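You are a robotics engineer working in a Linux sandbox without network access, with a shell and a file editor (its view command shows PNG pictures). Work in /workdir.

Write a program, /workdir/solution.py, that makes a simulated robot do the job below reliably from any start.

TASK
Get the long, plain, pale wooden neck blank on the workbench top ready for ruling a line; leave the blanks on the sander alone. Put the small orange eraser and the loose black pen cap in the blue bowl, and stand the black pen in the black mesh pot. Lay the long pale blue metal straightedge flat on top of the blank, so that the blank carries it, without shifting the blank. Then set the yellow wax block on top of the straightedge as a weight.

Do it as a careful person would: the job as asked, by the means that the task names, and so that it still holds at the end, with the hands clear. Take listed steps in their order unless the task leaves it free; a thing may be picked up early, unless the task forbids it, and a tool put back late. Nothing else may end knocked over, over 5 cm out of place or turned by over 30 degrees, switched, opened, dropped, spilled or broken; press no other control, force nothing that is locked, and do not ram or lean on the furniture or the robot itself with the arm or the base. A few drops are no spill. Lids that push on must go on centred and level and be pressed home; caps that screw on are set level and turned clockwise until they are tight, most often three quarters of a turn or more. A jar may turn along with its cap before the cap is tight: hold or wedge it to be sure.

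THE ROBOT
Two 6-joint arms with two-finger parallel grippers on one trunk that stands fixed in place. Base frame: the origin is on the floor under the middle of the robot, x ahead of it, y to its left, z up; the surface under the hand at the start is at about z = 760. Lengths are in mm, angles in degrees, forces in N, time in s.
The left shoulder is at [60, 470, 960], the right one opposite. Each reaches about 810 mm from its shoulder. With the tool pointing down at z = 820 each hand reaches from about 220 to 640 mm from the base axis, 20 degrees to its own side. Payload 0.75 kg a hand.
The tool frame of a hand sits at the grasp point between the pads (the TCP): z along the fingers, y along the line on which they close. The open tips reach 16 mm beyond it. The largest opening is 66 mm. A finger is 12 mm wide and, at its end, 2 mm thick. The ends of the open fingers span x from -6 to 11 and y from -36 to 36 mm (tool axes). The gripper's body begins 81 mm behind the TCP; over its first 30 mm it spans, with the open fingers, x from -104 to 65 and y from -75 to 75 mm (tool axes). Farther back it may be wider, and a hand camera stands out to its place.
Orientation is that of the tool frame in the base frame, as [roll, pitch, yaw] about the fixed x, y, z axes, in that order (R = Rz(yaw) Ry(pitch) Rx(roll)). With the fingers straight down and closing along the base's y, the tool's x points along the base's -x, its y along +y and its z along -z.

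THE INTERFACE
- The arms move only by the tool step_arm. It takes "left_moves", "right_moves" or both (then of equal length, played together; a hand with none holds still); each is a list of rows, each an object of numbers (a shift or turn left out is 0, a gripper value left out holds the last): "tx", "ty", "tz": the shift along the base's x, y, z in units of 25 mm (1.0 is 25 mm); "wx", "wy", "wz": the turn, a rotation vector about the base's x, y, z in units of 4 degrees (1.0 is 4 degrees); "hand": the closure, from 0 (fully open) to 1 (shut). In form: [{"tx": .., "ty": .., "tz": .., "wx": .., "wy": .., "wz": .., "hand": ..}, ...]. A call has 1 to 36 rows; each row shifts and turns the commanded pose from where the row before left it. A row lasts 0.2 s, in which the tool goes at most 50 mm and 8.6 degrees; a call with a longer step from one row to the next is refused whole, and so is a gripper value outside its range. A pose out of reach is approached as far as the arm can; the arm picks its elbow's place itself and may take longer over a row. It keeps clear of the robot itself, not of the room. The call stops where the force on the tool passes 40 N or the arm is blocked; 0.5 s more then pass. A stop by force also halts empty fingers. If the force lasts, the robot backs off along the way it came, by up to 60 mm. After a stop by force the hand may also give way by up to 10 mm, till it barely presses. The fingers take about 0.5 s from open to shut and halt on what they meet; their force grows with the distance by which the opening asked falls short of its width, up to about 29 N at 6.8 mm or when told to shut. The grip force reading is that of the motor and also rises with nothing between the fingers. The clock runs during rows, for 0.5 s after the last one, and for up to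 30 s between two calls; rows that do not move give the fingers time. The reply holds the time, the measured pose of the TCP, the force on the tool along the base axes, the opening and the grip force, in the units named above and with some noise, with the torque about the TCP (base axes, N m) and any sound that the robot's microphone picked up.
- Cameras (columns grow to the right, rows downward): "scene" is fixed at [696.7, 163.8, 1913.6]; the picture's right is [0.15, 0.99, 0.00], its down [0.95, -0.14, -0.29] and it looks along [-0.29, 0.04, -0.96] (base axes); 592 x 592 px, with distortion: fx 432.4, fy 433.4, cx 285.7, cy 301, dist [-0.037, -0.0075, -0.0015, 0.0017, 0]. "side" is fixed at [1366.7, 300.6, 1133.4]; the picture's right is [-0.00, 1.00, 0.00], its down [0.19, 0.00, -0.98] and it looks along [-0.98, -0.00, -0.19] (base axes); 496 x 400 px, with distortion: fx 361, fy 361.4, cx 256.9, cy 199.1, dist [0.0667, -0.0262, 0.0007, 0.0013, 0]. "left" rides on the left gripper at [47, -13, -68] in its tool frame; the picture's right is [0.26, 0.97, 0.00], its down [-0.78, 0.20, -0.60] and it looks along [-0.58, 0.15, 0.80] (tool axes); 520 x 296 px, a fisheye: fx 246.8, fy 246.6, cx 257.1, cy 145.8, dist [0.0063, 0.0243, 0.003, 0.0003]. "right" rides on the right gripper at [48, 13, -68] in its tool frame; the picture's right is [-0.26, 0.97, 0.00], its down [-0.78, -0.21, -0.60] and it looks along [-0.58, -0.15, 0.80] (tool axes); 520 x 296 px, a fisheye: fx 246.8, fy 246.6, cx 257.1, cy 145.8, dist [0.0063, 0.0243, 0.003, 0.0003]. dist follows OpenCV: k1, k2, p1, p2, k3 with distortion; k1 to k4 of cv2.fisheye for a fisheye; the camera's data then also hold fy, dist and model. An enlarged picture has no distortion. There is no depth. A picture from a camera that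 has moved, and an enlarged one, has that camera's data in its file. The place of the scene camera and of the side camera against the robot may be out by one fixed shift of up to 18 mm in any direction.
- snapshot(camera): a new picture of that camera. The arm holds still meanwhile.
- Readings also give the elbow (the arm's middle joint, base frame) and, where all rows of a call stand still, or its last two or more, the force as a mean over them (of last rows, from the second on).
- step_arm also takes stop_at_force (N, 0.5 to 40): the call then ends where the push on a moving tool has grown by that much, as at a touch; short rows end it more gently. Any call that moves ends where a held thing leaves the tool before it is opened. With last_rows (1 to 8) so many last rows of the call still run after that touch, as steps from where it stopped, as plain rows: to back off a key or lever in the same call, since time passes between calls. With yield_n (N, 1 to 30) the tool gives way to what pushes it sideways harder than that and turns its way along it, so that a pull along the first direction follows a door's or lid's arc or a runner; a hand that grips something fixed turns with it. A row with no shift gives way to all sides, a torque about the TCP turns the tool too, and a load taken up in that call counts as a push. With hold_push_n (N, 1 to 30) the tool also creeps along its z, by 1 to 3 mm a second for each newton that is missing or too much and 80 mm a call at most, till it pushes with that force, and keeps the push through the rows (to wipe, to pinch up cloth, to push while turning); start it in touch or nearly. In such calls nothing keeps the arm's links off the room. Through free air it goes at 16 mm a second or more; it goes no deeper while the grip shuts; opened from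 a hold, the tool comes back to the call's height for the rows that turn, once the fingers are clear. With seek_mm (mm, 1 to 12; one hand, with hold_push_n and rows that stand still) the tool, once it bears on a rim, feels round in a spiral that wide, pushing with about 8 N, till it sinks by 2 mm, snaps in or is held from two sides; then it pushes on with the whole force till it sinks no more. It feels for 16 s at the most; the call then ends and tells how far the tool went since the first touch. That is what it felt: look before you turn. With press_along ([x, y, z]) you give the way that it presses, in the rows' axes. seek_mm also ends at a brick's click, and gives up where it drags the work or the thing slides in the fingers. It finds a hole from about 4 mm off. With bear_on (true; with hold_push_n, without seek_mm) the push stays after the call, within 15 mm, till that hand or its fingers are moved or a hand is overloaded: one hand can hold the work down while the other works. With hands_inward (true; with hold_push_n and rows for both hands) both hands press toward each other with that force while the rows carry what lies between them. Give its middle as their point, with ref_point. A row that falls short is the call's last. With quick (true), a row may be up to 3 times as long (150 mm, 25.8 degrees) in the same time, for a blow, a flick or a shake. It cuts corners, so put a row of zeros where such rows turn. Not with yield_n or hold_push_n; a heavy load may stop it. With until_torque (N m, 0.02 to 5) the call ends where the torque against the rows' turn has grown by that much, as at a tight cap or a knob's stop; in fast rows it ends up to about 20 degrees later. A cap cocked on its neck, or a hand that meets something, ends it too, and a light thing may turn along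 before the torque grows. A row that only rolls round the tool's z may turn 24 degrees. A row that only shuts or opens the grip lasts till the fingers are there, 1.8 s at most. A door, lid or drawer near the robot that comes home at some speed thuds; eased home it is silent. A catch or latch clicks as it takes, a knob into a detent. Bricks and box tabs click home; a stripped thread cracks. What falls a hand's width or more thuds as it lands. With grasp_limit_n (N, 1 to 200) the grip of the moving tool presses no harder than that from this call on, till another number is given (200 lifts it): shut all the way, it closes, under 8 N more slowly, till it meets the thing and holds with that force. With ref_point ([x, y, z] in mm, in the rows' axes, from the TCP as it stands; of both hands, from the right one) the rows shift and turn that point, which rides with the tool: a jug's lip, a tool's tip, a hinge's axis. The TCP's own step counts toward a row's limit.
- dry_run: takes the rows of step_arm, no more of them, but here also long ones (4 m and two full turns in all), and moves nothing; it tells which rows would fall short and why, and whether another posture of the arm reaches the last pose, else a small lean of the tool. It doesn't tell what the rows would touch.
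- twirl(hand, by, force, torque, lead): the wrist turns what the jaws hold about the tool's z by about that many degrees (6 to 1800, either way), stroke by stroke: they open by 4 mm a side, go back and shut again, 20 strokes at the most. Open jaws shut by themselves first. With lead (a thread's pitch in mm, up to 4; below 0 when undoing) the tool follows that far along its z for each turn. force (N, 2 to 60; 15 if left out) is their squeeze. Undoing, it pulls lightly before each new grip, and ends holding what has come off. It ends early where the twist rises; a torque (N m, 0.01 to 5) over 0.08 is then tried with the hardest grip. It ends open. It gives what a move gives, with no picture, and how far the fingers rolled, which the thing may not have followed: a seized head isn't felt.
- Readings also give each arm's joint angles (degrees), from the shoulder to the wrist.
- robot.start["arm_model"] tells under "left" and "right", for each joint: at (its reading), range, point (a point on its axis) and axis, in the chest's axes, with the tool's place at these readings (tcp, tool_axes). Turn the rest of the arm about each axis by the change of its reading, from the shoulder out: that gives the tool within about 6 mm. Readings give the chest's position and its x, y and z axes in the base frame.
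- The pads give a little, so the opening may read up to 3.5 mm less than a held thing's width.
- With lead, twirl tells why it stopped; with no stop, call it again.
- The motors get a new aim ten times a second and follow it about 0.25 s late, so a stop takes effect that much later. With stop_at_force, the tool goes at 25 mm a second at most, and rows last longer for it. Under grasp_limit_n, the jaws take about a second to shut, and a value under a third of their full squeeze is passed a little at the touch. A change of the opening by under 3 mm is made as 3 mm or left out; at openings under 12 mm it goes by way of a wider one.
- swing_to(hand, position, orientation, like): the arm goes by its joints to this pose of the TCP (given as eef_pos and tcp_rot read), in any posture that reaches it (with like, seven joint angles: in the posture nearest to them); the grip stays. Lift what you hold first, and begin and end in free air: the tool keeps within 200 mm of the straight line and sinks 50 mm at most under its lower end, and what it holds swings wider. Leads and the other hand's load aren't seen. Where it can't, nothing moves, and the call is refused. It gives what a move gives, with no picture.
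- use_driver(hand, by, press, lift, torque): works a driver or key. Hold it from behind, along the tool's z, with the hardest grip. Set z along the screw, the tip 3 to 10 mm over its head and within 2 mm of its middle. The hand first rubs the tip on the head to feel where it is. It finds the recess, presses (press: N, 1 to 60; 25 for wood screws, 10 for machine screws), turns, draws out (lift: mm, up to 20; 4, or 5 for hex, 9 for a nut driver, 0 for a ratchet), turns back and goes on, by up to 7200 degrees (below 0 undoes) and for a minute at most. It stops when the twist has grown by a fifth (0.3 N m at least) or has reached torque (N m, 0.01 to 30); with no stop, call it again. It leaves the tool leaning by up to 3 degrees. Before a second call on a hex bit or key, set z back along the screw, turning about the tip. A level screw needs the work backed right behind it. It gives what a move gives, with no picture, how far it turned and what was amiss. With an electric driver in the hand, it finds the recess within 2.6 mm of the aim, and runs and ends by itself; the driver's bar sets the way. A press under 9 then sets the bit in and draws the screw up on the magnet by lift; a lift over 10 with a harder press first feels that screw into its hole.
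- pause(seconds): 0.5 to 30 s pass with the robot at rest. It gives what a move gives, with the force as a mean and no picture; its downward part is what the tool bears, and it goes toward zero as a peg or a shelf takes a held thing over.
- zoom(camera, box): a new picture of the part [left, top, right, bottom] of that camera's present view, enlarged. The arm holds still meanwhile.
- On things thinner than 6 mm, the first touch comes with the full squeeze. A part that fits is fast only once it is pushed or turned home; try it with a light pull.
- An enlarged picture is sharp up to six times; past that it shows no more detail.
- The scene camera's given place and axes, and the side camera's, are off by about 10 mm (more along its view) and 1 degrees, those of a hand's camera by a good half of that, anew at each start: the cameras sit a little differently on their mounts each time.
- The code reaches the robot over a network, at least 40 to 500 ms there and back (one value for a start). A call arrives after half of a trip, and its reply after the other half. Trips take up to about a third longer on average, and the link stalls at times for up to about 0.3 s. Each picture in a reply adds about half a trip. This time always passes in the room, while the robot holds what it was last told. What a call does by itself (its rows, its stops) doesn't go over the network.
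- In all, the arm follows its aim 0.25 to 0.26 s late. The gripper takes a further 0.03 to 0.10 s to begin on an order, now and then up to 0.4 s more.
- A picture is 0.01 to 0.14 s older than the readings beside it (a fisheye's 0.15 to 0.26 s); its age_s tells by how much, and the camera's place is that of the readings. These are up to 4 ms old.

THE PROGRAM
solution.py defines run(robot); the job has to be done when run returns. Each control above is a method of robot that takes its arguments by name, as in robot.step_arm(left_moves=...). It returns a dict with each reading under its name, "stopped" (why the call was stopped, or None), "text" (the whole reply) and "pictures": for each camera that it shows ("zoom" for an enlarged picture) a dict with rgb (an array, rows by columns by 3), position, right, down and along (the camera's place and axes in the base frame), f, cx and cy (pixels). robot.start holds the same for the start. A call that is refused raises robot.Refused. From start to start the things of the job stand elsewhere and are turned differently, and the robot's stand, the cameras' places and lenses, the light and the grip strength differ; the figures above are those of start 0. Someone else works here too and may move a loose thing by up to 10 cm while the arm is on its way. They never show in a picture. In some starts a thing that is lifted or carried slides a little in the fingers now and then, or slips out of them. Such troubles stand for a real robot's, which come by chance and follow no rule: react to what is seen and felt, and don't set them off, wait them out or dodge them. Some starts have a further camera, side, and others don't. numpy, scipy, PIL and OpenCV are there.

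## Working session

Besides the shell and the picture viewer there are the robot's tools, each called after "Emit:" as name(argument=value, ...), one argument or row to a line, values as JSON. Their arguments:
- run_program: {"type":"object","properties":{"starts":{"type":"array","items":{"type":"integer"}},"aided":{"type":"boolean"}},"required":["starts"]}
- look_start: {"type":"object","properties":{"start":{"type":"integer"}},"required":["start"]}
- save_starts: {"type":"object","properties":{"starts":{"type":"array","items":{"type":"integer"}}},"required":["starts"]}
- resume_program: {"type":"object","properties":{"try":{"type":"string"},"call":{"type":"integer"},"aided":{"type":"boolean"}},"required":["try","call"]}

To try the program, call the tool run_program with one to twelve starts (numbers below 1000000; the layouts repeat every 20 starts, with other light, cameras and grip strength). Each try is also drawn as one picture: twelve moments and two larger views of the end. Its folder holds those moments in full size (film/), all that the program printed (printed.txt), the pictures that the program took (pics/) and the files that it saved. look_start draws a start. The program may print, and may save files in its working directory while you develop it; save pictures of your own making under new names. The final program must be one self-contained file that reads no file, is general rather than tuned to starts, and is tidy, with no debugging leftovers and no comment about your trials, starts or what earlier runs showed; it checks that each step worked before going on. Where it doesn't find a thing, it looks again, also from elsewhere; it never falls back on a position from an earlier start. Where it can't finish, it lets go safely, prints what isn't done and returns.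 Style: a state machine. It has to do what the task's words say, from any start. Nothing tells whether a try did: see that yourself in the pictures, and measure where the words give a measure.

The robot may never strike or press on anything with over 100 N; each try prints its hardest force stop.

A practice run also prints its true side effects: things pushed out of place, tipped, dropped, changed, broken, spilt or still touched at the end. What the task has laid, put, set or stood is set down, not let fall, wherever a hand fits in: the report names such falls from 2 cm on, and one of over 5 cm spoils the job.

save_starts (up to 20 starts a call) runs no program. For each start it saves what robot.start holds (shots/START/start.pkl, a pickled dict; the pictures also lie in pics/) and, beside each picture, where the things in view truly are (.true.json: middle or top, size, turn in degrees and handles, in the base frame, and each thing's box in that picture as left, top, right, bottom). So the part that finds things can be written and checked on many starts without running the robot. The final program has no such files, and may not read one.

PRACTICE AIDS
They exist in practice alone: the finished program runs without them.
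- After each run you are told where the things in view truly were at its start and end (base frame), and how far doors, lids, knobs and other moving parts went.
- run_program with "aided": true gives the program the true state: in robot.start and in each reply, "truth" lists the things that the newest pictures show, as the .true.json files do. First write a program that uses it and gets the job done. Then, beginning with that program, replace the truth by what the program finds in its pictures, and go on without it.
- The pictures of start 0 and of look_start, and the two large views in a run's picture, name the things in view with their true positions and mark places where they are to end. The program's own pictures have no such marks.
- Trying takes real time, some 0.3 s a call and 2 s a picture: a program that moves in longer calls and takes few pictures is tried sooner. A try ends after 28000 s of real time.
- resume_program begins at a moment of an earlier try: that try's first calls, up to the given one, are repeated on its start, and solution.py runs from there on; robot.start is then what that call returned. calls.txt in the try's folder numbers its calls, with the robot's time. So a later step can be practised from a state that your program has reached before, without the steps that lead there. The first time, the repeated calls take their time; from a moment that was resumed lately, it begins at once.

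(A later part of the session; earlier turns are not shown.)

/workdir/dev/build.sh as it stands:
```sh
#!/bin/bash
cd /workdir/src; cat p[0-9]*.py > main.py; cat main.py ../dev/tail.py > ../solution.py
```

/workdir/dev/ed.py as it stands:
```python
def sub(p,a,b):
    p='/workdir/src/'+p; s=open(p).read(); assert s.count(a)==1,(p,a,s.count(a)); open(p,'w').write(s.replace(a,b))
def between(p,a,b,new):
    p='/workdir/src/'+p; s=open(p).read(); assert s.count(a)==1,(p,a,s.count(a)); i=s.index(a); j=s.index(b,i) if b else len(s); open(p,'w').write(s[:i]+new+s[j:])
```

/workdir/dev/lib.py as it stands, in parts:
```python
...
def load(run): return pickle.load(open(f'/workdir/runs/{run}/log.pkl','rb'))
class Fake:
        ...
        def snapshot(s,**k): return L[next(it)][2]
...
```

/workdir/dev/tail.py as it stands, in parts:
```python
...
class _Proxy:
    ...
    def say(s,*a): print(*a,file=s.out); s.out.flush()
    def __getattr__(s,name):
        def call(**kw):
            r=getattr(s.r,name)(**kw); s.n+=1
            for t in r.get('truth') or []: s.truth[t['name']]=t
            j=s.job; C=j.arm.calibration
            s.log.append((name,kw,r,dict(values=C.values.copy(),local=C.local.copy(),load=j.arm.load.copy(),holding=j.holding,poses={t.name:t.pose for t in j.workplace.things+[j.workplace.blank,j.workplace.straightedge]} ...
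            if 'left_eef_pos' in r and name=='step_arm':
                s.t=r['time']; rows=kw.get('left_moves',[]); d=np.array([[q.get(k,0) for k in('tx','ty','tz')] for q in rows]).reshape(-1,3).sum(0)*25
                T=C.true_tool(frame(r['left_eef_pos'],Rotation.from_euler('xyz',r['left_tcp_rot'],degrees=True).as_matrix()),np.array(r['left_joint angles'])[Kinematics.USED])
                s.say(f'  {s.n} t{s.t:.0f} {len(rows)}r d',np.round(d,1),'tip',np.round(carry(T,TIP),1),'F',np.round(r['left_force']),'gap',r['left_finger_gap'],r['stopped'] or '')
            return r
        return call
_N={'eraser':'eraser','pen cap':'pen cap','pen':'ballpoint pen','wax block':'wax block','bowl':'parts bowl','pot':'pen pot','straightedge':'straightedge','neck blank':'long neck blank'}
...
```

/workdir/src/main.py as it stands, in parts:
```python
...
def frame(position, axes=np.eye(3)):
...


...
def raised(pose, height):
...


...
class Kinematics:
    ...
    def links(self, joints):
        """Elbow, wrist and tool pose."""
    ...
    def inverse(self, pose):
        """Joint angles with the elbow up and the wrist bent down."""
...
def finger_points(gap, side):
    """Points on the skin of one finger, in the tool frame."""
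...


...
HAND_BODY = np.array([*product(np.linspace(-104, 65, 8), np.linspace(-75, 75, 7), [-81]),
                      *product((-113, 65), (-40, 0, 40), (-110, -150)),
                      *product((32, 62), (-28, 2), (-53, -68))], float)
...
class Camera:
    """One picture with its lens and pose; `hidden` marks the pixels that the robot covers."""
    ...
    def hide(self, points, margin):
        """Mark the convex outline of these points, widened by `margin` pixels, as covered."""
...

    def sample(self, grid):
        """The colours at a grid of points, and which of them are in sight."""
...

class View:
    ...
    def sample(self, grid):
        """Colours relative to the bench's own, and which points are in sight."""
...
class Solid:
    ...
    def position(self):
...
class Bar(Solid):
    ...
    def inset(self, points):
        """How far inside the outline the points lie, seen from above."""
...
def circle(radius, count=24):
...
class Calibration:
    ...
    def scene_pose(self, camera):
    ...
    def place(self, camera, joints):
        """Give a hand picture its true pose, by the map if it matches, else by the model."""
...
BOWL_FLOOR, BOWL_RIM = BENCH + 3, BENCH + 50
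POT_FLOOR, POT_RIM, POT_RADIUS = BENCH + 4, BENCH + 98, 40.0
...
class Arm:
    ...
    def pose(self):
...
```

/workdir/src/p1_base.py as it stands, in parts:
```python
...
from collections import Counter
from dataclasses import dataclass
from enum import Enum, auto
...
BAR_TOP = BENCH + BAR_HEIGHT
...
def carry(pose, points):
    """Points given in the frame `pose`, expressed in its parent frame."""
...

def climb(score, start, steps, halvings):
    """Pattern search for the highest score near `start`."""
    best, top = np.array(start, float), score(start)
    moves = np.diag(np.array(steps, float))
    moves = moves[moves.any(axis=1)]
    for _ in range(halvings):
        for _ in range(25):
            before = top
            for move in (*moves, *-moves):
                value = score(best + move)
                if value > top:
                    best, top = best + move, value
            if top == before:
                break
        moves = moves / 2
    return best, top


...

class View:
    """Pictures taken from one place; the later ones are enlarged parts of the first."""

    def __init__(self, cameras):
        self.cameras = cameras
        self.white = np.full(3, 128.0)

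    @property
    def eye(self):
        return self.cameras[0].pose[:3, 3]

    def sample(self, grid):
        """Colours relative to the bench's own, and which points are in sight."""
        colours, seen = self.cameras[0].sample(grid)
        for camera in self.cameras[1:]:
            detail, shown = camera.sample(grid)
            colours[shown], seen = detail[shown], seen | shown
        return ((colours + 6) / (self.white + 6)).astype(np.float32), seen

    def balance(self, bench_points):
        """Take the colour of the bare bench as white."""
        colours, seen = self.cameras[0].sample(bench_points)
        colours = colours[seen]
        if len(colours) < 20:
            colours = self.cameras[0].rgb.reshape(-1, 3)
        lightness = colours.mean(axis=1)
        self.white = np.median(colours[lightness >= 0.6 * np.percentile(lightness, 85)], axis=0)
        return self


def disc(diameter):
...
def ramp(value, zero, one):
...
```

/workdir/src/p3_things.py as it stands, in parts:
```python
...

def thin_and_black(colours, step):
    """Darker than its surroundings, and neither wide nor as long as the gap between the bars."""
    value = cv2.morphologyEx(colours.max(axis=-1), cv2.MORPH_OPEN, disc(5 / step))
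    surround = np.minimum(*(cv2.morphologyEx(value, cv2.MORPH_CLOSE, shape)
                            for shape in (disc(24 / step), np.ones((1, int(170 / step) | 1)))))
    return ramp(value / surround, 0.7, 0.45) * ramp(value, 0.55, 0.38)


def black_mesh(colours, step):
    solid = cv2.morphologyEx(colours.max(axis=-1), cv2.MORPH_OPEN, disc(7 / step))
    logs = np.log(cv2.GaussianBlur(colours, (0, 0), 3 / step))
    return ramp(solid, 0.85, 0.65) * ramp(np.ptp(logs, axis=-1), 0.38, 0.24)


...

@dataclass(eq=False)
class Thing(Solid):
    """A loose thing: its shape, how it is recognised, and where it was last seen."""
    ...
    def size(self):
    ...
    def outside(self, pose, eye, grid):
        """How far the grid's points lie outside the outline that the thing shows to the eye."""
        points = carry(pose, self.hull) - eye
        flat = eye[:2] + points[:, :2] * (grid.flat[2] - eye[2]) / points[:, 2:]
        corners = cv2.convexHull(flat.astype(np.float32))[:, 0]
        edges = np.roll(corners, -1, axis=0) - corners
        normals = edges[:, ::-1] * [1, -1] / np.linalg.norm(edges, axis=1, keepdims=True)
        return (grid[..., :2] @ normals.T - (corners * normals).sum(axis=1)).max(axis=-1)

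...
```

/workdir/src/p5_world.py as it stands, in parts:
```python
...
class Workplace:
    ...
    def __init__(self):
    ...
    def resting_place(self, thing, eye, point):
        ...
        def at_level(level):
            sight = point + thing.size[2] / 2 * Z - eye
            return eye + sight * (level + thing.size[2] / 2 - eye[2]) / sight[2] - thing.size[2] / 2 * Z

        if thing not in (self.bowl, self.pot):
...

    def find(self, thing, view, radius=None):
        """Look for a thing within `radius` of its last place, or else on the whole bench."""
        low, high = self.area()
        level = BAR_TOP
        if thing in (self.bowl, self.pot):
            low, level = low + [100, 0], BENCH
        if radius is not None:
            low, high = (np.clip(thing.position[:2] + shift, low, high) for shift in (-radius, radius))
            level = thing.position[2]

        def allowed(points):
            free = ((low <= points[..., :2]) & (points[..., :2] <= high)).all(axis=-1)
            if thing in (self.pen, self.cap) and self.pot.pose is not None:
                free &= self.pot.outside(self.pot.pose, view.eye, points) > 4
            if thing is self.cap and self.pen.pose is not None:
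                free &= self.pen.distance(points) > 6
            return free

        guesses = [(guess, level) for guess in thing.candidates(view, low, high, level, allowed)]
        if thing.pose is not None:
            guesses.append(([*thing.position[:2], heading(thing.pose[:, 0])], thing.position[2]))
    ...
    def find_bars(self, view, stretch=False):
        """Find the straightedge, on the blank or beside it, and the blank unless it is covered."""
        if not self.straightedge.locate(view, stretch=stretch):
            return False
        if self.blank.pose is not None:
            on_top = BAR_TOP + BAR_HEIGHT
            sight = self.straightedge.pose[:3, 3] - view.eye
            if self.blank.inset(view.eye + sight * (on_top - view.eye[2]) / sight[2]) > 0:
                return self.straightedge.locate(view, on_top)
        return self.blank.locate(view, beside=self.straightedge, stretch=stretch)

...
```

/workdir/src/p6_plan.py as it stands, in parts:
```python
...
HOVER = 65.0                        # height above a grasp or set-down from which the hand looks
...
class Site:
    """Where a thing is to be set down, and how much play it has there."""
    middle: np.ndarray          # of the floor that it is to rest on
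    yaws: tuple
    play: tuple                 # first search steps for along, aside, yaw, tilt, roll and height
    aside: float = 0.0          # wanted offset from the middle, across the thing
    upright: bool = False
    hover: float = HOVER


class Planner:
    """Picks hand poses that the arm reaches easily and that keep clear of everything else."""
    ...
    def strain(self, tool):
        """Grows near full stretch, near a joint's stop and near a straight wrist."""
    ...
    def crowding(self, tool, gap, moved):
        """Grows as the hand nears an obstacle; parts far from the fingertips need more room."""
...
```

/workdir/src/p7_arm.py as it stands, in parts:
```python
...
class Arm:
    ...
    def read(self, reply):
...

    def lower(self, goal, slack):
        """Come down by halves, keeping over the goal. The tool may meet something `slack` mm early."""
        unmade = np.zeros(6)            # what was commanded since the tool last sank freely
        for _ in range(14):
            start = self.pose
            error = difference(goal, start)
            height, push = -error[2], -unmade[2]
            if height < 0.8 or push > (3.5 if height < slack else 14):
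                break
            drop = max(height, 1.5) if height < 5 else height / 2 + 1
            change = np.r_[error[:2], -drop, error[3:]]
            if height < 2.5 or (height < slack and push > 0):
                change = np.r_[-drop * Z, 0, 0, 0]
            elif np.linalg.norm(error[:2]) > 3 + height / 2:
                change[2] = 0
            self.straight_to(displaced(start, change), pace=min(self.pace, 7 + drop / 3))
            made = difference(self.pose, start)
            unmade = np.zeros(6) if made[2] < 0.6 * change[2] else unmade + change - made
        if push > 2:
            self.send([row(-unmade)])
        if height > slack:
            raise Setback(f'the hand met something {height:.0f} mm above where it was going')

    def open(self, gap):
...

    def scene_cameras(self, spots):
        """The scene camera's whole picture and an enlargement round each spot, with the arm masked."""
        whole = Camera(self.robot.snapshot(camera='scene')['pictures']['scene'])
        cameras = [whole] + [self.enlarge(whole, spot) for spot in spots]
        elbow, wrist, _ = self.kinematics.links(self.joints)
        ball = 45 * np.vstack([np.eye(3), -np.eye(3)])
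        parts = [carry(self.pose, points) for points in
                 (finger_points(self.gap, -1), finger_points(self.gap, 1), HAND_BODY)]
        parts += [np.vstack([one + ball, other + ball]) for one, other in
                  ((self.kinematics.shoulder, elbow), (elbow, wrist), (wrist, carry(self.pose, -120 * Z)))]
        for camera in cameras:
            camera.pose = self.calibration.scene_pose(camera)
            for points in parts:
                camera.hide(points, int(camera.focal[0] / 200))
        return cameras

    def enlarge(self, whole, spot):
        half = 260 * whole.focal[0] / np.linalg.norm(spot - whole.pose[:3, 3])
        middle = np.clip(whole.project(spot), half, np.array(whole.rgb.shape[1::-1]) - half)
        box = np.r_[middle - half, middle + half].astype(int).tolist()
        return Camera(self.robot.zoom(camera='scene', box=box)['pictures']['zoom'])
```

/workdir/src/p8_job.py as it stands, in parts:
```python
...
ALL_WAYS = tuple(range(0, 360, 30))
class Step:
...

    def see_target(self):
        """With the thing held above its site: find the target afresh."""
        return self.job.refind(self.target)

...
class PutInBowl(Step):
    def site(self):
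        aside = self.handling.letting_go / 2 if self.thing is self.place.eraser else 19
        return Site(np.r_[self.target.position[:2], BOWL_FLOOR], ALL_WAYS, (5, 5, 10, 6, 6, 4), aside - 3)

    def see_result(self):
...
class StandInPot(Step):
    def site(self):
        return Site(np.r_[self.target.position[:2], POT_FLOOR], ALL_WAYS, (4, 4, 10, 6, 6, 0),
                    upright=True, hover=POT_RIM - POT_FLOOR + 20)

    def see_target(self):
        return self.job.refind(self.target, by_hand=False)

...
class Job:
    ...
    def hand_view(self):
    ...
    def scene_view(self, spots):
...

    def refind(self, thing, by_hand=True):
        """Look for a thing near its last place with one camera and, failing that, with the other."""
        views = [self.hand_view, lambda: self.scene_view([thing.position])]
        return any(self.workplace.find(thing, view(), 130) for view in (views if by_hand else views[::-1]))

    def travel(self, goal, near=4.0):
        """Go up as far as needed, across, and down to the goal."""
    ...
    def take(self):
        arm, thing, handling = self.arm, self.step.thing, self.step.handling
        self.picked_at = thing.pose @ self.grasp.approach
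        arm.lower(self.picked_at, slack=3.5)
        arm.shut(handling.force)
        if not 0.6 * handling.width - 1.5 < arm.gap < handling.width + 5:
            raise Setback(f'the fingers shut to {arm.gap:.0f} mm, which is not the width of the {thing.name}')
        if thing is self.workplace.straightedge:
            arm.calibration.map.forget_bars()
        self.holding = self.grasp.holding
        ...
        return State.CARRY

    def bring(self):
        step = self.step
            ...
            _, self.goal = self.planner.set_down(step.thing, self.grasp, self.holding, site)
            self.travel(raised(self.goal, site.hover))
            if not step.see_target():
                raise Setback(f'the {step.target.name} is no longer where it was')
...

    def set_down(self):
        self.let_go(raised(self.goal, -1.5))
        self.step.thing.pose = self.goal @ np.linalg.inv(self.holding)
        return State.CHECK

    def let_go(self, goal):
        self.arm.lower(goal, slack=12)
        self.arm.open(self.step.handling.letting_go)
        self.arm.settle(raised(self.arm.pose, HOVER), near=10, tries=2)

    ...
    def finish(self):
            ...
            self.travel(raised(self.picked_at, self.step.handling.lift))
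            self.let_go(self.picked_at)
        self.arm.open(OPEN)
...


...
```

```bash
cd /workdir/dev; cat > e_.py <<'EOF'
from ed import *
sub('p1_base.py','''    def __init__(self, cameras):
        self.cameras = cameras
        self.white = np.full(3, 128.0)

''','''    cameras: list
    white: tuple = (128, 128, 128)
    blind: Callable = None      # of points and eye: the places to leave out

''')
sub('p1_base.py','class View:','@dataclass\nclass View:')
sub('p1_base.py','''        return ((colours + 6) / (self.white + 6)).astype(np.float32), seen
''','''        if self.blind:
            seen = seen & ~self.blind(grid, self.eye)
        return ((colours + 6) / np.add(self.white, 6)).astype(np.float32), seen
''')
sub('p1_base.py','from dataclasses import dataclass','from dataclasses import dataclass, replace')
sub('p1_base.py','''def climb(''','''def sighted_at(level, points, eye):
    """Where the lines of sight from the eye through these points cross a level."""
    return eye + (points - eye) * (level - eye[2]) / (points[..., 2:] - eye[2])


def climb(''')
sub('p3_things.py','''        points = carry(pose, self.hull) - eye
        flat = eye[:2] + points[:, :2] * (grid.flat[2] - eye[2]) / points[:, 2:]
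''','''        flat = sighted_at(grid.flat[2], carry(pose, self.hull), eye)[:, :2]
''')
between('p3_things.py','def thin_and_black','def black_mesh','''def thin_and_black(colours, step):
    """Darker than its surroundings, not blue, and neither wide nor as long as a bar's shadow."""
    value = cv2.morphologyEx(colours.max(axis=-1), cv2.MORPH_OPEN, disc(5 / step))
    surround = np.minimum(*(cv2.morphologyEx(value, cv2.MORPH_CLOSE, shape)
                            for shape in (disc(24 / step), np.ones((1, int(170 / step) | 1)))))
    smooth = cv2.GaussianBlur(colours, (0, 0), 1.5 / step)
    return (ramp(value / surround, 0.72, 0.5) * ramp(value, 0.7, 0.5)
            * ramp(smooth[..., 2] / smooth[..., 0], 2.2, 1.6))


''')
sub('p5_world.py','''            sight = point + thing.size[2] / 2 * Z - eye
            return eye + sight * (level + thing.size[2] / 2 - eye[2]) / sight[2] - thing.size[2] / 2 * Z
''','''            half = thing.size[2] / 2
            return sighted_at(level + half, point + half * Z, eye) - half * Z
''')
sub('p5_world.py','''    def find(self, thing''','''    def in_gap(self, points, eye):
        """Which points the eye sees against the dark gap between the two bars."""
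        insets = np.array([bar.inset(sighted_at(BAR_TOP, points, eye)) for bar in (self.blank, self.straightedge)])
        return (insets.max(axis=0) < 1.5) & (insets.sum(axis=0) > -40)

    def find(self, thing''')
sub('p5_world.py','''            level = thing.position[2]

''','''            level = thing.position[2]
        if thing in (self.pen, self.cap):
            view = replace(view, blind=self.in_gap)

''')
sub('p5_world.py','''            sight = self.straightedge.pose[:3, 3] - view.eye
            if self.blank.inset(view.eye + sight * (on_top - view.eye[2]) / sight[2]) > 0:
''','''            if self.blank.inset(sighted_at(on_top, self.straightedge.position, view.eye)) > 0:
''')
EOF
python e_.py; ./build.sh; python rf.py 009_start0 010_start1 010_start7 010_start9 | tr '|' '\n' | grep pen | tr '\n' '|'; python tt.py 003_start0 003_start1 003_start3 004_start13 004_start2 004_start5 004_start6 | cut -c1-260
```

```text
 60AP pen ch 0.95/0.00 d(-6,4) e(-5,0) | 64AP pen ch 0.95/0.00 d(-7,0) e(-5,1) | 89CH pen ch 0.68/0.42 d(-10,4) e(-2,6) | 95AP penh 0.98/0.20 d(1,0) e(5,-2) | 99AP penh 0.98/0.08 d(-2,2) e(3,-5) | 103AP penh 0.84/0.18 d(-0,-5) e(2,-4) | 107AP penh 0.98/0.20 d(-2,3) e(0,-5) | 62AP pen ch 0.92/0.49 d(-12,0) e(-7,4) | 90CH pen ch 0.79/0.00 d(7,-5) e(-2,8) | 96AP penh 0.85/0.75 d(-1,0) e(10,-0) | 100AP penh 0.72/0.57 d(1,-38) e(10,6) | 104AP penh 0.89/0.51 d(0,2) e(10,-1) | 108AP penh 0.68/0.32 d(0,-16) e(10,22) | 109AP pens 0.50/0.15X d(3,-38) e(12,0) | 123AP penh 0.86/0.76 d(-0,0) e(11,-0) | 124AP pens 0.15/0.00X d(0,0) e(11,-1) | 138AP penh 0.86/0.78 d(0,0) e(11,-1) | 74AP pen ch 0.94/0.00 d(-4,1) e(-23,-4) | 100CH pen ch 0.76/0.29 d(5,-5) e(-16,1) | 108AP penh 0.90/0.23 d(1,8) e(-9,-2) | 112AP penh 0.79/0.48 d(0,-40) e(-9,-2) | 116AP penh 0.89/0.21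 d(1,2) e(-7,-0) | 62AP pen ch 0.95/0.05 d(-4,0) e(-8,2) | 86CH pen ch 0.62/0.00 d(3,-3) e(-1,5) | 89CH pen cs 0.31/0.15X d(-18,-32) e(-23,-23) | 103AP penh 0.89/0.33 d(1,2) e(3,-0) | 104AP pens 0.51/0.50X d(2,6) e(4,4) | 118AP penh 0.87/0.28 d(-0,-0) e(3,-0) | 119AP pens 0.94/0.17 d(0,3) e(4,3) | 133AP penh 0.92/0.50 d(-1,0) e(3,0) |003_start0 bowl 0.96/0.00 (0.9,0.3) | pot 0.86/0.00 (0.2,0.2) | wax bl 0.92/0.00 (-0.2,-0.0) 74 | eraser 0.90/0.00 (-12.9,0.2) 1 | pen 0.85/0.27 (-0.0,-3.8) 91 | pen ca 0.80/0.00 (-9.9,-0.6) 3 2.6
     bowl 1.11/0.00 (1.6,-0.5) v0.5 | pot 1.01/0.00 (0.3,-1.3) v0.8 | wax bl 1.02/0.00 (-0.2,-0.4) 77 v1.0
     wax bl 1.01/0.00 (-0.6,-0.1) 77 v1.0
     eraser 1.07/0.00 (-10.9,0.2) -1 v1.0 | pen 0.99/0.10 (-0.5,-3.8) 91 v1.0
     eraser 1.08/0.00 (-9.8,1.0) 2 v0.8
     bowl 1.09/0.00 (2.1,-2.5) v0.5
     wax bl 1.05/0.00 (-1.2,0.4) 75 v1.0
     bowl 1.12/0.00 (1.4,1.5) v1.0 | wax bl 1.03/0.00 (-1.0,-1.6) 73 v1.0
     bowl 1.10/0.00 (0.4,1.1) v1.0 | pen ca 0.88/0.33 (-9.5,1.6) 1 v1.0
     pen 0.90/0.19 (-1.3,-4.8) 91 v1.0 | pen ca 0.95/0.00 (-9.4,-0.4) 1 v1.0
     pen 0.91/0.39 (-1.8,-4.8) 91 v0.9
     pen 1.02/0.10 (-0.5,0.4) 91 v0.7
     bowl 1.09/0.00 (3.9,-0.0) v0.5 | pen 1.00/0.20 (-0.5,-3.8) 91 v1.0 | pen ca 0.91/0.00 (-10.4,1.5) -1 v1.0
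     wax bl 1.01/0.00 (-1.0,0.1) 76 v1.0
     eraser 1.10/0.00 (-10.2,0.1) -0 v1.0
     wax bl 1.02/0.00 (-1.1,-0.9) 76 v1.0
003_start1 bowl 0.96/0.00 (-1.6,-1.1) | pot 0.88/0.00 (0.4,0.4) | wax bl 0.93/0.00 (-0.4,-0.3) 53 | eraser 0.92/0.00 (-11.4,0.5) 0 | pen 0.86/0.18 (-0.3,-3.8) 91 | pen ca 0.78/0.41 (-8.9,0.1) 1 2.4
     bowl 1.11/0.00 (-0.4,-0.6) v0.6 | pot 0.81/0.62 (-0.8,-0.2) v0.8 | wax bl 1.05/0.00 (-0.7,0.1) 52 v1.0
     wax bl 1.07/0.00 (0.0,1.1) 53 v0.9
     eraser 1.08/0.00 (-10.3,0.5) -1 v1.0 | pen 0.98/0.20 (-0.8,-3.3) 91 v1.0
     wax bl 1.02/0.00 (-0.8,1.2) 52 v1.0 | eraser 1.08/0.00 (-9.9,1.4) 3 v0.9
     wax bl 1.04/0.00 (-1.5,-0.3) 53 v0.9 | eraser 1.05/0.00 (-10.3,1.3) 1 v1.0
     wax bl 1.04/0.00 (0.4,-0.8) 57 v0.6
     wax bl 1.03/0.00 (-1.0,0.3) 52 v1.0 | eraser 1.07/0.00 (-9.8,1.8) 1 v1.0
     wax bl 1.09/0.00 (-0.4,0.4) 53 v0.8
     wax bl 0.96/0.00 (33.9,-32.6) 56 v0.9
     bowl 1.12/0.00 (-0.6,0.7) v1.0
     bowl 1.10/0.00 (1.1,0.4) v0.9 | pot 0.95/0.79 (-0.3,1.2) v0.9 | pen ca 0.87/0.35 (-9.9,2.7) 0 v1.0
     pen 0.87/0.40 (-2.0,-4.3) 90 v1.0 | pen ca 0.98/0.00 (-9.9,-0.0) 1 v1.0
     pot 1.07/0.00 (-6.6,0.2) v1.0 | pen 0.90/0.38 (-2.8,-6.6) 90 v0.6
     pen 1.01/0.14 (-0.8,2.4) 91 v0.6
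     bowl 1.10/0.00 (2.1,0.6) v0.6 | pen 0.99/0.17 (-0.5,-3.8) 91 v1.0 | pen ca 0.86/0.00 (-10.9,1.5) 1 v1.0
     wax bl 0.90/0.00 (38.9,-37.1) 54 v0.8
     eraser 1.11/0.00 (-10.9,0.2) 0 v1.0
     wax bl 0.91/0.00 (38.9,-37.1) 55 v0.8
003_start3 bowl 0.96/0.00 (0.7,1.1) | pot 0.92/0.00 (-4.1,0.8) | wax bl 0.92/0.00 (0.2,-0.0) 66 | eraser 0.96/0.00 (-10.6,0.3) 0 | pen 0.83/0.42 (-0.8,-3.8) 91 | pen ca 0.79/0.54 (-10.1,-0.4) 1 2.5
     bowl 1.11/0.00 (-0.8,-0.4) v1.0 | pot 0.98/0.63 (-4.4,5.4) v0.6 | wax bl 1.05/0.00 (-1.0,-1.1) 65 v1.0
     bowl 1.09/0.00 (0.4,0.7) v0.8
     bowl 1.11/0.00 (-0.6,1.1) v0.8 | eraser 1.07/0.00 (-10.6,0.3) 0 v1.0 | pen 0.94/0.13 (-1.0,-3.8) 92 v0.9
     wax bl 1.01/0.00 (-1.3,-0.6) 62 v1.0 | eraser 1.11/0.00 (-10.1,0.5) 0 v0.6
     wax bl 1.03/0.00 (-0.3,-0.8) 67 v1.0
     wax bl 1.04/0.00 (-1.4,-0.1) 65 v1.0
     wax bl 1.02/0.00 (-1.1,0.1) 65 v1.0 | eraser 1.07/0.00 (-9.9,1.6) 0 v0.9
     wax bl 1.04/0.00 (-0.6,-0.4) 62 v0.8
     wax bl 1.05/0.82 (0.7,3.6) 67 v0.6
     wax bl 1.07/0.00 (-0.7,-0.6) 66 v1.0
     pot 0.97/0.00 (-0.2,-0.3) v1.0 | pen ca 0.91/0.33 (-10.1,1.7) -1 v1.0
     pen 0.85/0.16 (-3.0,-3.8) 90 v1.0 | pen ca 0.96/0.00 (-9.1,-0.5) 1 v0.8
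     pen 1.01/0.15 (-0.5,0.4) 91 v0.7
     pen 0.99/0.20 (-0.5,-3.1) 91 v1.0 | pen ca 0.91/0.00 (-10.7,1.3) -1 v1.0
     bowl 1.09/0.00 (0.9,-2.4) v0.8
     eraser 1.10/0.00 (-10.3,0.6) -0 v1.0
     bowl 1.09/0.00 (0.2,-1.3) v0.8
004_start13 bowl 0.96/0.00 (-1.8,1.2) | pot 0.88/0.41 (0.2,-1.0) | wax bl 0.91/0.00 (0.2,0.1) 12 | eraser 0.93/0.00 (-11.1,1.0) 0 | pen 0.85/0.18 (-0.5,-3.3) 91 | pen ca 0.79/0.47 (-9.6,-0.6) 1 2.8
     pot 0.86/0.00 (0.3,-0.7) v0.7 | wax bl 1.05/0.00 (0.9,1.0) 13 v0.8 | pen 0.78/0.22 (-0.5,-3.1) 91 v1.0
     wax bl 1.05/0.00 (-2.3,-0.0) 11 v1.0 | eraser 1.07/0.00 (-10.6,1.0) 0 v1.0
     wax bl 0.93/0.00 (1.6,-0.1) 12 v0.6
     bowl 1.11/0.00 (0.6,0.6) v1.0 | pot 1.03/0.00 (-1.1,2.8) v0.6
004_start2 bowl 0.96/0.00 (-1.8,-0.7) | pot 0.89/0.00 (0.2,0.3) | wax bl 0.93/0.00 (-0.2,0.1) 134 | eraser 0.94/0.00 (-11.1,0.4) 0 | pen 0.85/0.16 (-0.5,-3.3) 91 | pen ca 0.78/0.47 (-9.1,-0.4) 3 2.5
     pot 0.94/0.67 (-1.1,0.3) v0.5 | wax bl 1.03/0.00 (0.8,0.0) 136 v1.0
     eraser 1.09/0.00 (-10.6,1.2) 0 v1.0
     bowl 1.09/0.00 (1.9,0.1) v0.8 | pot 0.84/0.68 (-1.1,0.9) v0.9 | wax bl 1.03/0.00 (0.2,0.8) 133 v0.6
004_start5 bowl 0.96/0.00 (-1.1,-1.9) | pot 0.91/0.00 (-0.3,-0.5) | wax bl 0.93/0.00 (-0.3,0.1) 56 | eraser 0.91/0.00 (-10.3,0.4) 0 | pen 0.86/0.15 (-0.3,-3.8) 91 | pen ca 0.79/0.33 (-9.4,-0.6) 1 2.5
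     wax bl 1.02/0.00 (-1.0,-0.5) 56 v1.0
     eraser 1.07/0.00 (-10.5,1.3) 0 v1.0
     bowl 1.10/0.00 (0.4,-0.4) v0.8 | wax bl 1.05/0.00 (-1.8,-0.7) 55 v0.9
004_start6 bowl 0.96/0.00 (-1.1,-1.2) | pot 0.92/0.00 (-0.1,-0.8) | wax bl 0.93/0.00 (-0.4,0.0) 62 | eraser 0.92/0.00 (-11.1,0.4) 0 | pen 0.85/0.37 (-0.3,-2.8) 91 | pen ca 0.79/0.47 (-9.6,0.1) 1 2.5
     wax bl 1.04/0.00 (-0.9,-0.9) 61 v1.0
     eraser 1.06/0.00 (-10.4,0.9) 0 v1.0
     bowl 1.12/0.00 (0.1,-0.1) v0.9
```

```bash
cd /workdir/dev; cat > e_.py <<'EOF'
from ed import *
between('p7_arm.py','    def scene_cameras','    def enlarge','''    def mask(self, camera, tool):
        """Give a scene picture its true pose and mark what the arm covers with its tool at this pose."""
        camera.pose = self.calibration.scene_pose(camera)
        elbow, wrist, _ = self.kinematics.links(self.kinematics.inverse(tool))
        ball = 45 * np.vstack([np.eye(3), -np.eye(3)])
        parts = [carry(tool, points) for points in
                 (finger_points(self.gap, -1), finger_points(self.gap, 1), HAND_BODY)]
        parts += [np.vstack([one + ball, other + ball]) for one, other in
                  ((self.kinematics.shoulder, elbow), (elbow, wrist), (wrist, carry(tool, -120 * Z)))]
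        for points in parts:
            camera.hide(points, int(camera.focal[0] / 200))
        return camera

    def leaves_in_sight(self, tool, points):
        """The share of the points that the scene camera would see with the tool at this pose."""
        return self.mask(Camera(self.robot.start['pictures']['scene']), tool).sample(points[None])[1].mean()

    def scene_cameras(self, spots):
        """The scene camera's whole picture and an enlargement round each spot."""
        whole = Camera(self.robot.snapshot(camera='scene')['pictures']['scene'])
        return [self.mask(camera, self.pose) for camera in (whole, *(self.enlarge(whole, spot) for spot in spots))]

''')
sub('p7_arm.py','''    def lower(self, goal, slack):
        """Come down by halves, keeping over the goal. The tool may meet something `slack` mm early."""
''','''    def lower(self, goal, slack, early):
        """Come down by halves, keeping over the goal, and stop on meeting something.

        Within `slack` mm of the goal a light touch counts; up to `early` mm above it is no setback.
        """
''')
sub('p7_arm.py','        if height > slack:\n','        if height > early:\n')
sub('p6_plan.py','''    hover: float = HOVER

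''','''    hover: float = HOVER
    early: float = 15.0         # how far above the floor it may come to rest

''')
sub('p8_job.py','''    def see_target(self):
        """With the thing held above its site: find the target afresh."""
''','''    def lookout(self, hover):
        """The tool pose, at or near this one above the site, from which the target is seen."""
        return hover

    def see_target(self):
        """With the thing held near its site: find the target afresh."""
''')
sub('p8_job.py','''        aside = self.handling.letting_go / 2 if self.thing is self.place.eraser else 19
        return Site(np.r_[self.target.position[:2], BOWL_FLOOR], ALL_WAYS, (5, 5, 10, 6, 6, 4), aside - 3)
''','''        """Off the middle, to leave room for the other thing."""
        return Site(np.r_[self.target.position[:2], BOWL_FLOOR], ALL_WAYS, (5, 5, 10, 6, 6, 4),
                    aside=19 - 0.3 * self.handling.width, early=20)
''')
sub('p8_job.py','''upright=True, hover=POT_RIM - POT_FLOOR + 20)

''','''upright=True, hover=POT_RIM - POT_FLOOR + 20, early=50)

    def lookout(self, hover):
        """The fingers hide the pot from their own camera, so the hand has to leave it to the other."""
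        arm, planner = self.job.arm, self.job.planner
        for pose in (frame([*shift, 0]) @ hover for reach in range(0, 200, 30) for shift in circle(reach, 8)):
            if (planner.strain(pose) + planner.crowding(pose, arm.gap, self.thing) < planner.strain(hover) + 20
                    and arm.leaves_in_sight(pose, carry(self.target.pose, self.target.body)) > 0.8):
                return pose
        return hover

''')
sub('p8_job.py',"return self.job.refind(self.target, by_hand=False)","return self.place.find(self.target, self.job.scene_view([self.target.position]), 130)")
sub('p8_job.py','''    def refind(self, thing, by_hand=True):
        """Look for a thing near its last place with one camera and, failing that, with the other."""
        views = [self.hand_view, lambda: self.scene_view([thing.position])]
        return any(self.workplace.find(thing, view(), 130) for view in (views if by_hand else views[::-1]))
''','''    def refind(self, thing):
        """Look for a thing near its last place with the hand camera and, failing that, from above."""
        return (self.workplace.find(thing, self.hand_view(), 130)
                or self.workplace.find(thing, self.scene_view([thing.position]), 130))
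''')
sub('p8_job.py',"arm.lower(self.picked_at, slack=3.5)","arm.lower(self.picked_at, slack=3.5, early=3.5)")
sub('p8_job.py',"            self.travel(raised(self.goal, site.hover))\n","            self.travel(step.lookout(raised(self.goal, site.hover)))\n")
sub('p8_job.py','''        self.let_go(raised(self.goal, -1.5))
''','''        site = self.step.site()
        self.travel(raised(self.goal, site.hover), near=15)
        self.let_go(raised(self.goal, -1.5), site.early)
''')
sub('p8_job.py','''    def let_go(self, goal):
        self.arm.lower(goal, slack=12)
''','''    def let_go(self, goal, early):
        self.arm.lower(goal, slack=12, early=early)
''')
sub('p8_job.py',"self.let_go(self.picked_at)","self.let_go(self.picked_at, early=np.inf)")
EOF
python e_.py; python - <<'EOF'
s=open('/workdir/dev/tail.py').read()
s=s.replace("""'gap',r['left_finger_gap'],r['stopped'] or '')""","""'gap',r['left_finger_gap'],r['stopped'] or '',s.held(r,T))""")
s=s.replace("    def __getattr__(s,name):","""    def held(s,r,T):
        j=s.job
        if not len(j.arm.load): return ''
        t=next((t for t in r.get('truth') or [] if t['name']==_N[j.step.thing.name]),None)
        return f"held {np.round((np.array(t['centre'])-T[:3,3])@T[:3,:3])} tilt {t['tilt']}" if t else ''
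    def __getattr__(s,name):""")
open('/workdir/dev/tail.py','w').write(s)
EOF
./build.sh; cd ..; python -c "import solution"; sed -n '/APPROACH straightedge/,/CHOOSE/p' runs/010_start1/trace.txt | cut -c1-200; python - <<'EOF'
import pickle
L=pickle.load(open('/workdir/runs/010_start1/log.pkl','rb'))
n,k,r,_=L[170]; print(n,r.keys(), r.get('truth'), r['text'][:600])
EOF
```

```text
APPROACH straightedge call 166 t350
 grasp (0, 180, 0, 0) cost 1
  167 t354 6r d [-0.1 -0.  13.2] tip [529.1 -39.5 950.4] F [ 8. -8. -4.] gap 65.9 
  168 t362 35r d [-187.9  433.     0.9] tip [334.6 410.2 960.5] F [ 6. -1.  3.] gap 65.9 
  169 t364 10r d [   0.2    0.6 -128.8] tip [334.2 409.2 831.1] F [ 6. -2. -2.] gap 65.9 
  170 t366 2r d [0. 0. 0.] tip [334.4 410.1 831.2] F [ 3.  0. -4.] gap 59.0 
 place True 127/127 own [-0.07  0.08  0.12  0.01  0.04 -0.03]
 bar straightedge True q0.68 [335.8 402.  782. ] yaw 90.63 true [328.0, 400.0, 771.0] yaw -90.0 tilt 0
 bar neck blank True q0.92 [408.8 333.5 782. ] yaw 90.63 true [400.0, 330.0, 771.0] yaw -90.0 tilt 0
GRASP straightedge call 173 t366
  174 t372 8r d [  2.   -7.6 -33.7] tip [334.3 402.  798.3] F [-2.  1. -3.] gap 59.0 
  175 t374 7r d [  1.4   0.1 -17. ] tip [334.3 402.9 780.3] F [-4.  3. -3.] gap 59.0 
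  176 t376 7r d [ 1.4 -0.8 -8.1] tip [336.  401.5 772.2] F [-2.  0. -5.] gap 59.0 
  177 t378 7r d [-0.2  0.6 -4. ] tip [335.6 402.1 767. ] F [ 3. -1. -3.] gap 59.0 
  178 t379 6r d [-0.   0.  -1.5] tip [336.9 402.  767. ] F [-4.  2. -3.] gap 59.0 
  179 t381 6r d [-0.   0.  -1.5] tip [335.7 401.8 765.4] F [-2.  0. -1.] gap 59.0 
 lowered err [-0.07 -0.2  -0.59  0.1  -0.   -0.16]
  180 t383 5r d [0. 0. 0.] tip [336.7 401.6 765.4] F [1. 1. 0.] gap 43.7 
  181 t386 12r d [-0.7  0.  44.3] tip [335.6 401.5 807.9] F [ 8. -4. -5.] gap 43.7 
CARRY straightedge call 181 t386
  182 t390 15r d [72.4  0.4  1.9] tip [407.9 403.9 808.6] F [-2. -0. -8.] gap 43.7 
 place True 98/98 own [-0.43  0.08 -0.09  0.03  0.04 -0.01]
SET_DOWN straightedge call 185 t390
  186 t394 8r d [  0.5  -1.1 -12. ] tip [405.7 403.9 795.3] F [-1. -1. -5.] gap 43.7 
  187 t396 7r d [ 2.2 -1.1 -5.4] tip [409.4 402.5 790.4] F [ 2.  0. -4.] gap 43.7 
  188 t398 7r d [-1.3  0.3 -3.9] tip [407.1 401.9 787.5] F [-6.  0. -3.] gap 43.7 
  189 t400 7r d [-0.   0.  -1.5] tip [408.  401.4 787.2] F [-5. -1. -5.] gap 43.7 
 lowered err [-0.08 -1.31  0.68 -0.17 -0.26  0.03]
  190 t401 2r d [0. 0. 0.] tip [407.8 401.9 787.4] F [-4.  1. -3.] gap 63.7 
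  191 t404 8r d [ 0.3 -0.4 64.7] tip [409.9 402.1 851.7] F [-0.  0. -1.] gap 63.7 
CHECK straightedge call 191 t404
  192 t405 2r d [0. 0. 0.] tip [409.9 402.  851.8] F [ 2. -0. -1.] gap 63.7 
 place True 88/88 own [-0.12  0.12 -0.12  0.01  0.   -0.  ]
 bar straightedge True q0.59 [403.5 413.  782. ] yaw 90.78 true [402.0, 400.0, 793.0] yaw -90.0 tilt 0
 bar straightedge True q0.67 [409.8 402.  804. ] yaw 90.74 true [402.0, 400.0, 793.0] yaw -90.0 tilt 0
CHOOSE straightedge call 195 t405
step_arm dict_keys(['stopped', 'text', 'time', 'left_eef_pos', 'left_tcp_rot', 'left_force', 'left_mean force', 'left_wrist_torque', 'left_finger_gap', 'left_grasp_force', 'left_joint angles', 'left_elbow', 'right_eef_pos', 'right_tcp_rot', 'right_force', 'right_mean force', 'right_wrist_torque', 'right_finger_gap', 'right_grasp_force', 'right_joint angles', 'right_elbow', "left joints allow a turn about the tool's z of", 'chest position', 'chest axes', 'truth', 'pictures']) [{'name': 'eraser', 'centre': [581.0, 196.0, 770.0], 'size': [62.0, 22.0, 12.0], 'yaw': -36.0, 'tilt': 0, 'foot_top_z': [764.0, 776.0]}, {'name': 'parts bowl', 'centre': [574.0, 185.0, 785.0], 'size': [110.0, 107.0, 50.0], 'yaw': 171.0, 'tilt': 0, 'foot_top_z': [760.0, 810.0]}, {'name': 'pen cap', 'centre': [574.0, 168.0, 769.0], 'size': [13.0, 12.0, 62.0], 'yaw': -112.0, 'tilt': 91, 'foot_top_z': [761.0, 778.0]}, {'name': 'ballpoint pen', 'centre': [518.0, -47.0, 834.0], 'size': [9.0, 9.0, 140.0], 'yaw': 132.0, 'tilt': 0, 'foot_top_z': [764.0, 904.0]}, {'name': 'pen pot', 'centre': [505.0, -45.0, 809.0], 'size': [80.0, 80.0, 98.0], 'yaw': 106.0, 'tilt': 0, 'foot_top_z': [760.0, 858.0]}, {'name': 'straightedge', 'centre': [328.0, 400.0, 771.0], 'size': [1020.0, 44.0, 22.0], 'yaw': -90.0, 'tilt': 0, 'foot_top_z': [760.0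, 782.0]}, {'name': 'long neck blank', 'centre': [400.0, 330.0, 771.0], 'size': [822.0, 59.0, 22.0], 'yaw': -90.0, 'tilt': 0, 'foot_top_z': [760.0, 782.0]}, {'name': 'wax block', 'centre': [495.0, 369.0, 771.0], 'size': [70.0, 45.0, 22.0], 'yaw': -127.0, 'tilt': 0, 'foot_top_z': [760.0, 782.0]}, {'name': 'idler roller', 'centre': [267.0, -273.0, 995.0], 'moves': 'slides', 'axis': [1.0, -0.06, 0.0], 'now': 0.0, 'shut_open': [0.0, 6.0]}, {'name': 'shaped neck', 'centre': [491.0, -289.0, 1085.0], 'size': [540.0, 58.0, 46.0], 'yaw': -4.0, 'tilt': 0, 'foot_top_z': [1062.0, 1108.0]}, {'name': 'belt tension lever', 'centre': [497.0, -213.0, 997.0], 'moves': 'turns', 'axis': [-0.06, -1.0, 0.0], 'pivot': [508.0, -226.0, 1005.0], 'now': 0.0, 'shut_open': [0.0, 60.0]}, {'name': 'rough neck blank', 'centre': [491.0, -292.0, 1045.0], 'size': [600.0, 66.0, 34.0], 'yaw': -4.0, 'tilt': 0, 'foot_top_z': [1028.0, 1062.0]}, {'name': 'sander cord', 'centre': [333.0, -149.0, 754.0], 'corners': [[423.0, -172.0, 767.0], [252.0, -104.0, 739.0], [241.0, -114.0, 710.0], [393.0, -253.0, 795.0]], 'top_z': 795.0}, {'name': 'prop block', 'centre': [729.0, 218.0, 782.0], 'size': [90.0, 60.0, 44.0], 'yaw': -51.0, 'tilt': 0, 'foot_top_z': [760.0, 804.0]}] time: 366.1
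left_eef_pos: [326.4, 406.3, 846.9]
left_tcp_rot: [-178.4, 0.1, 94.1]
left_force: [3.1, 0.3, -4.2]
left_mean force: [2.48, -0.08, -4.27]
left_wrist_torque: [-0.11, -0.29, 0.03]
left_finger_gap: 59.0
left_grasp_force: 0.1
left_joint angles: [13.1, 1.4, 0.0, 133.6, 0.7, 46.6, -73.3]
left_elbow: [125.0, 455.1, 1258.0]
right_eef_pos: [130.5, -79.1, 1145.2]
right_tcp_rot: [-179.4, 0.2, 179.8]
right_force: [-0.2, -0.2, 0.4]
right_mean force: [-0.21, -0.07, 0.01]
right_wrist_torque: [0.02, 0.01, -0.02]
right_finger_gap: 65.9
right_grasp_force: 0.1
right_joint angles: [79.9, 11.3, 0.0, 58.
```

```bash
cd /workdir/dev; sed -i "s/tilt {t\['tilt'\]}\" if t else ''\$/tilt {t['tilt']} z{t['foot_top_z']}\" if t else ''/" tail.py; grep -n foot_top tail.py; ./build.sh
```

```text
13:        return f"held {np.round((np.array(t['centre'])-T[:3,3])@T[:3,:3])} tilt {t['tilt']} z{t['foot_top_z']}" if t else ''
32:        t=P.truth.get(_N[name]); return f"true {t['centre']} yaw {t['yaw']} tilt {t['tilt']} z{t['foot_top_z']}" if t else ''
```

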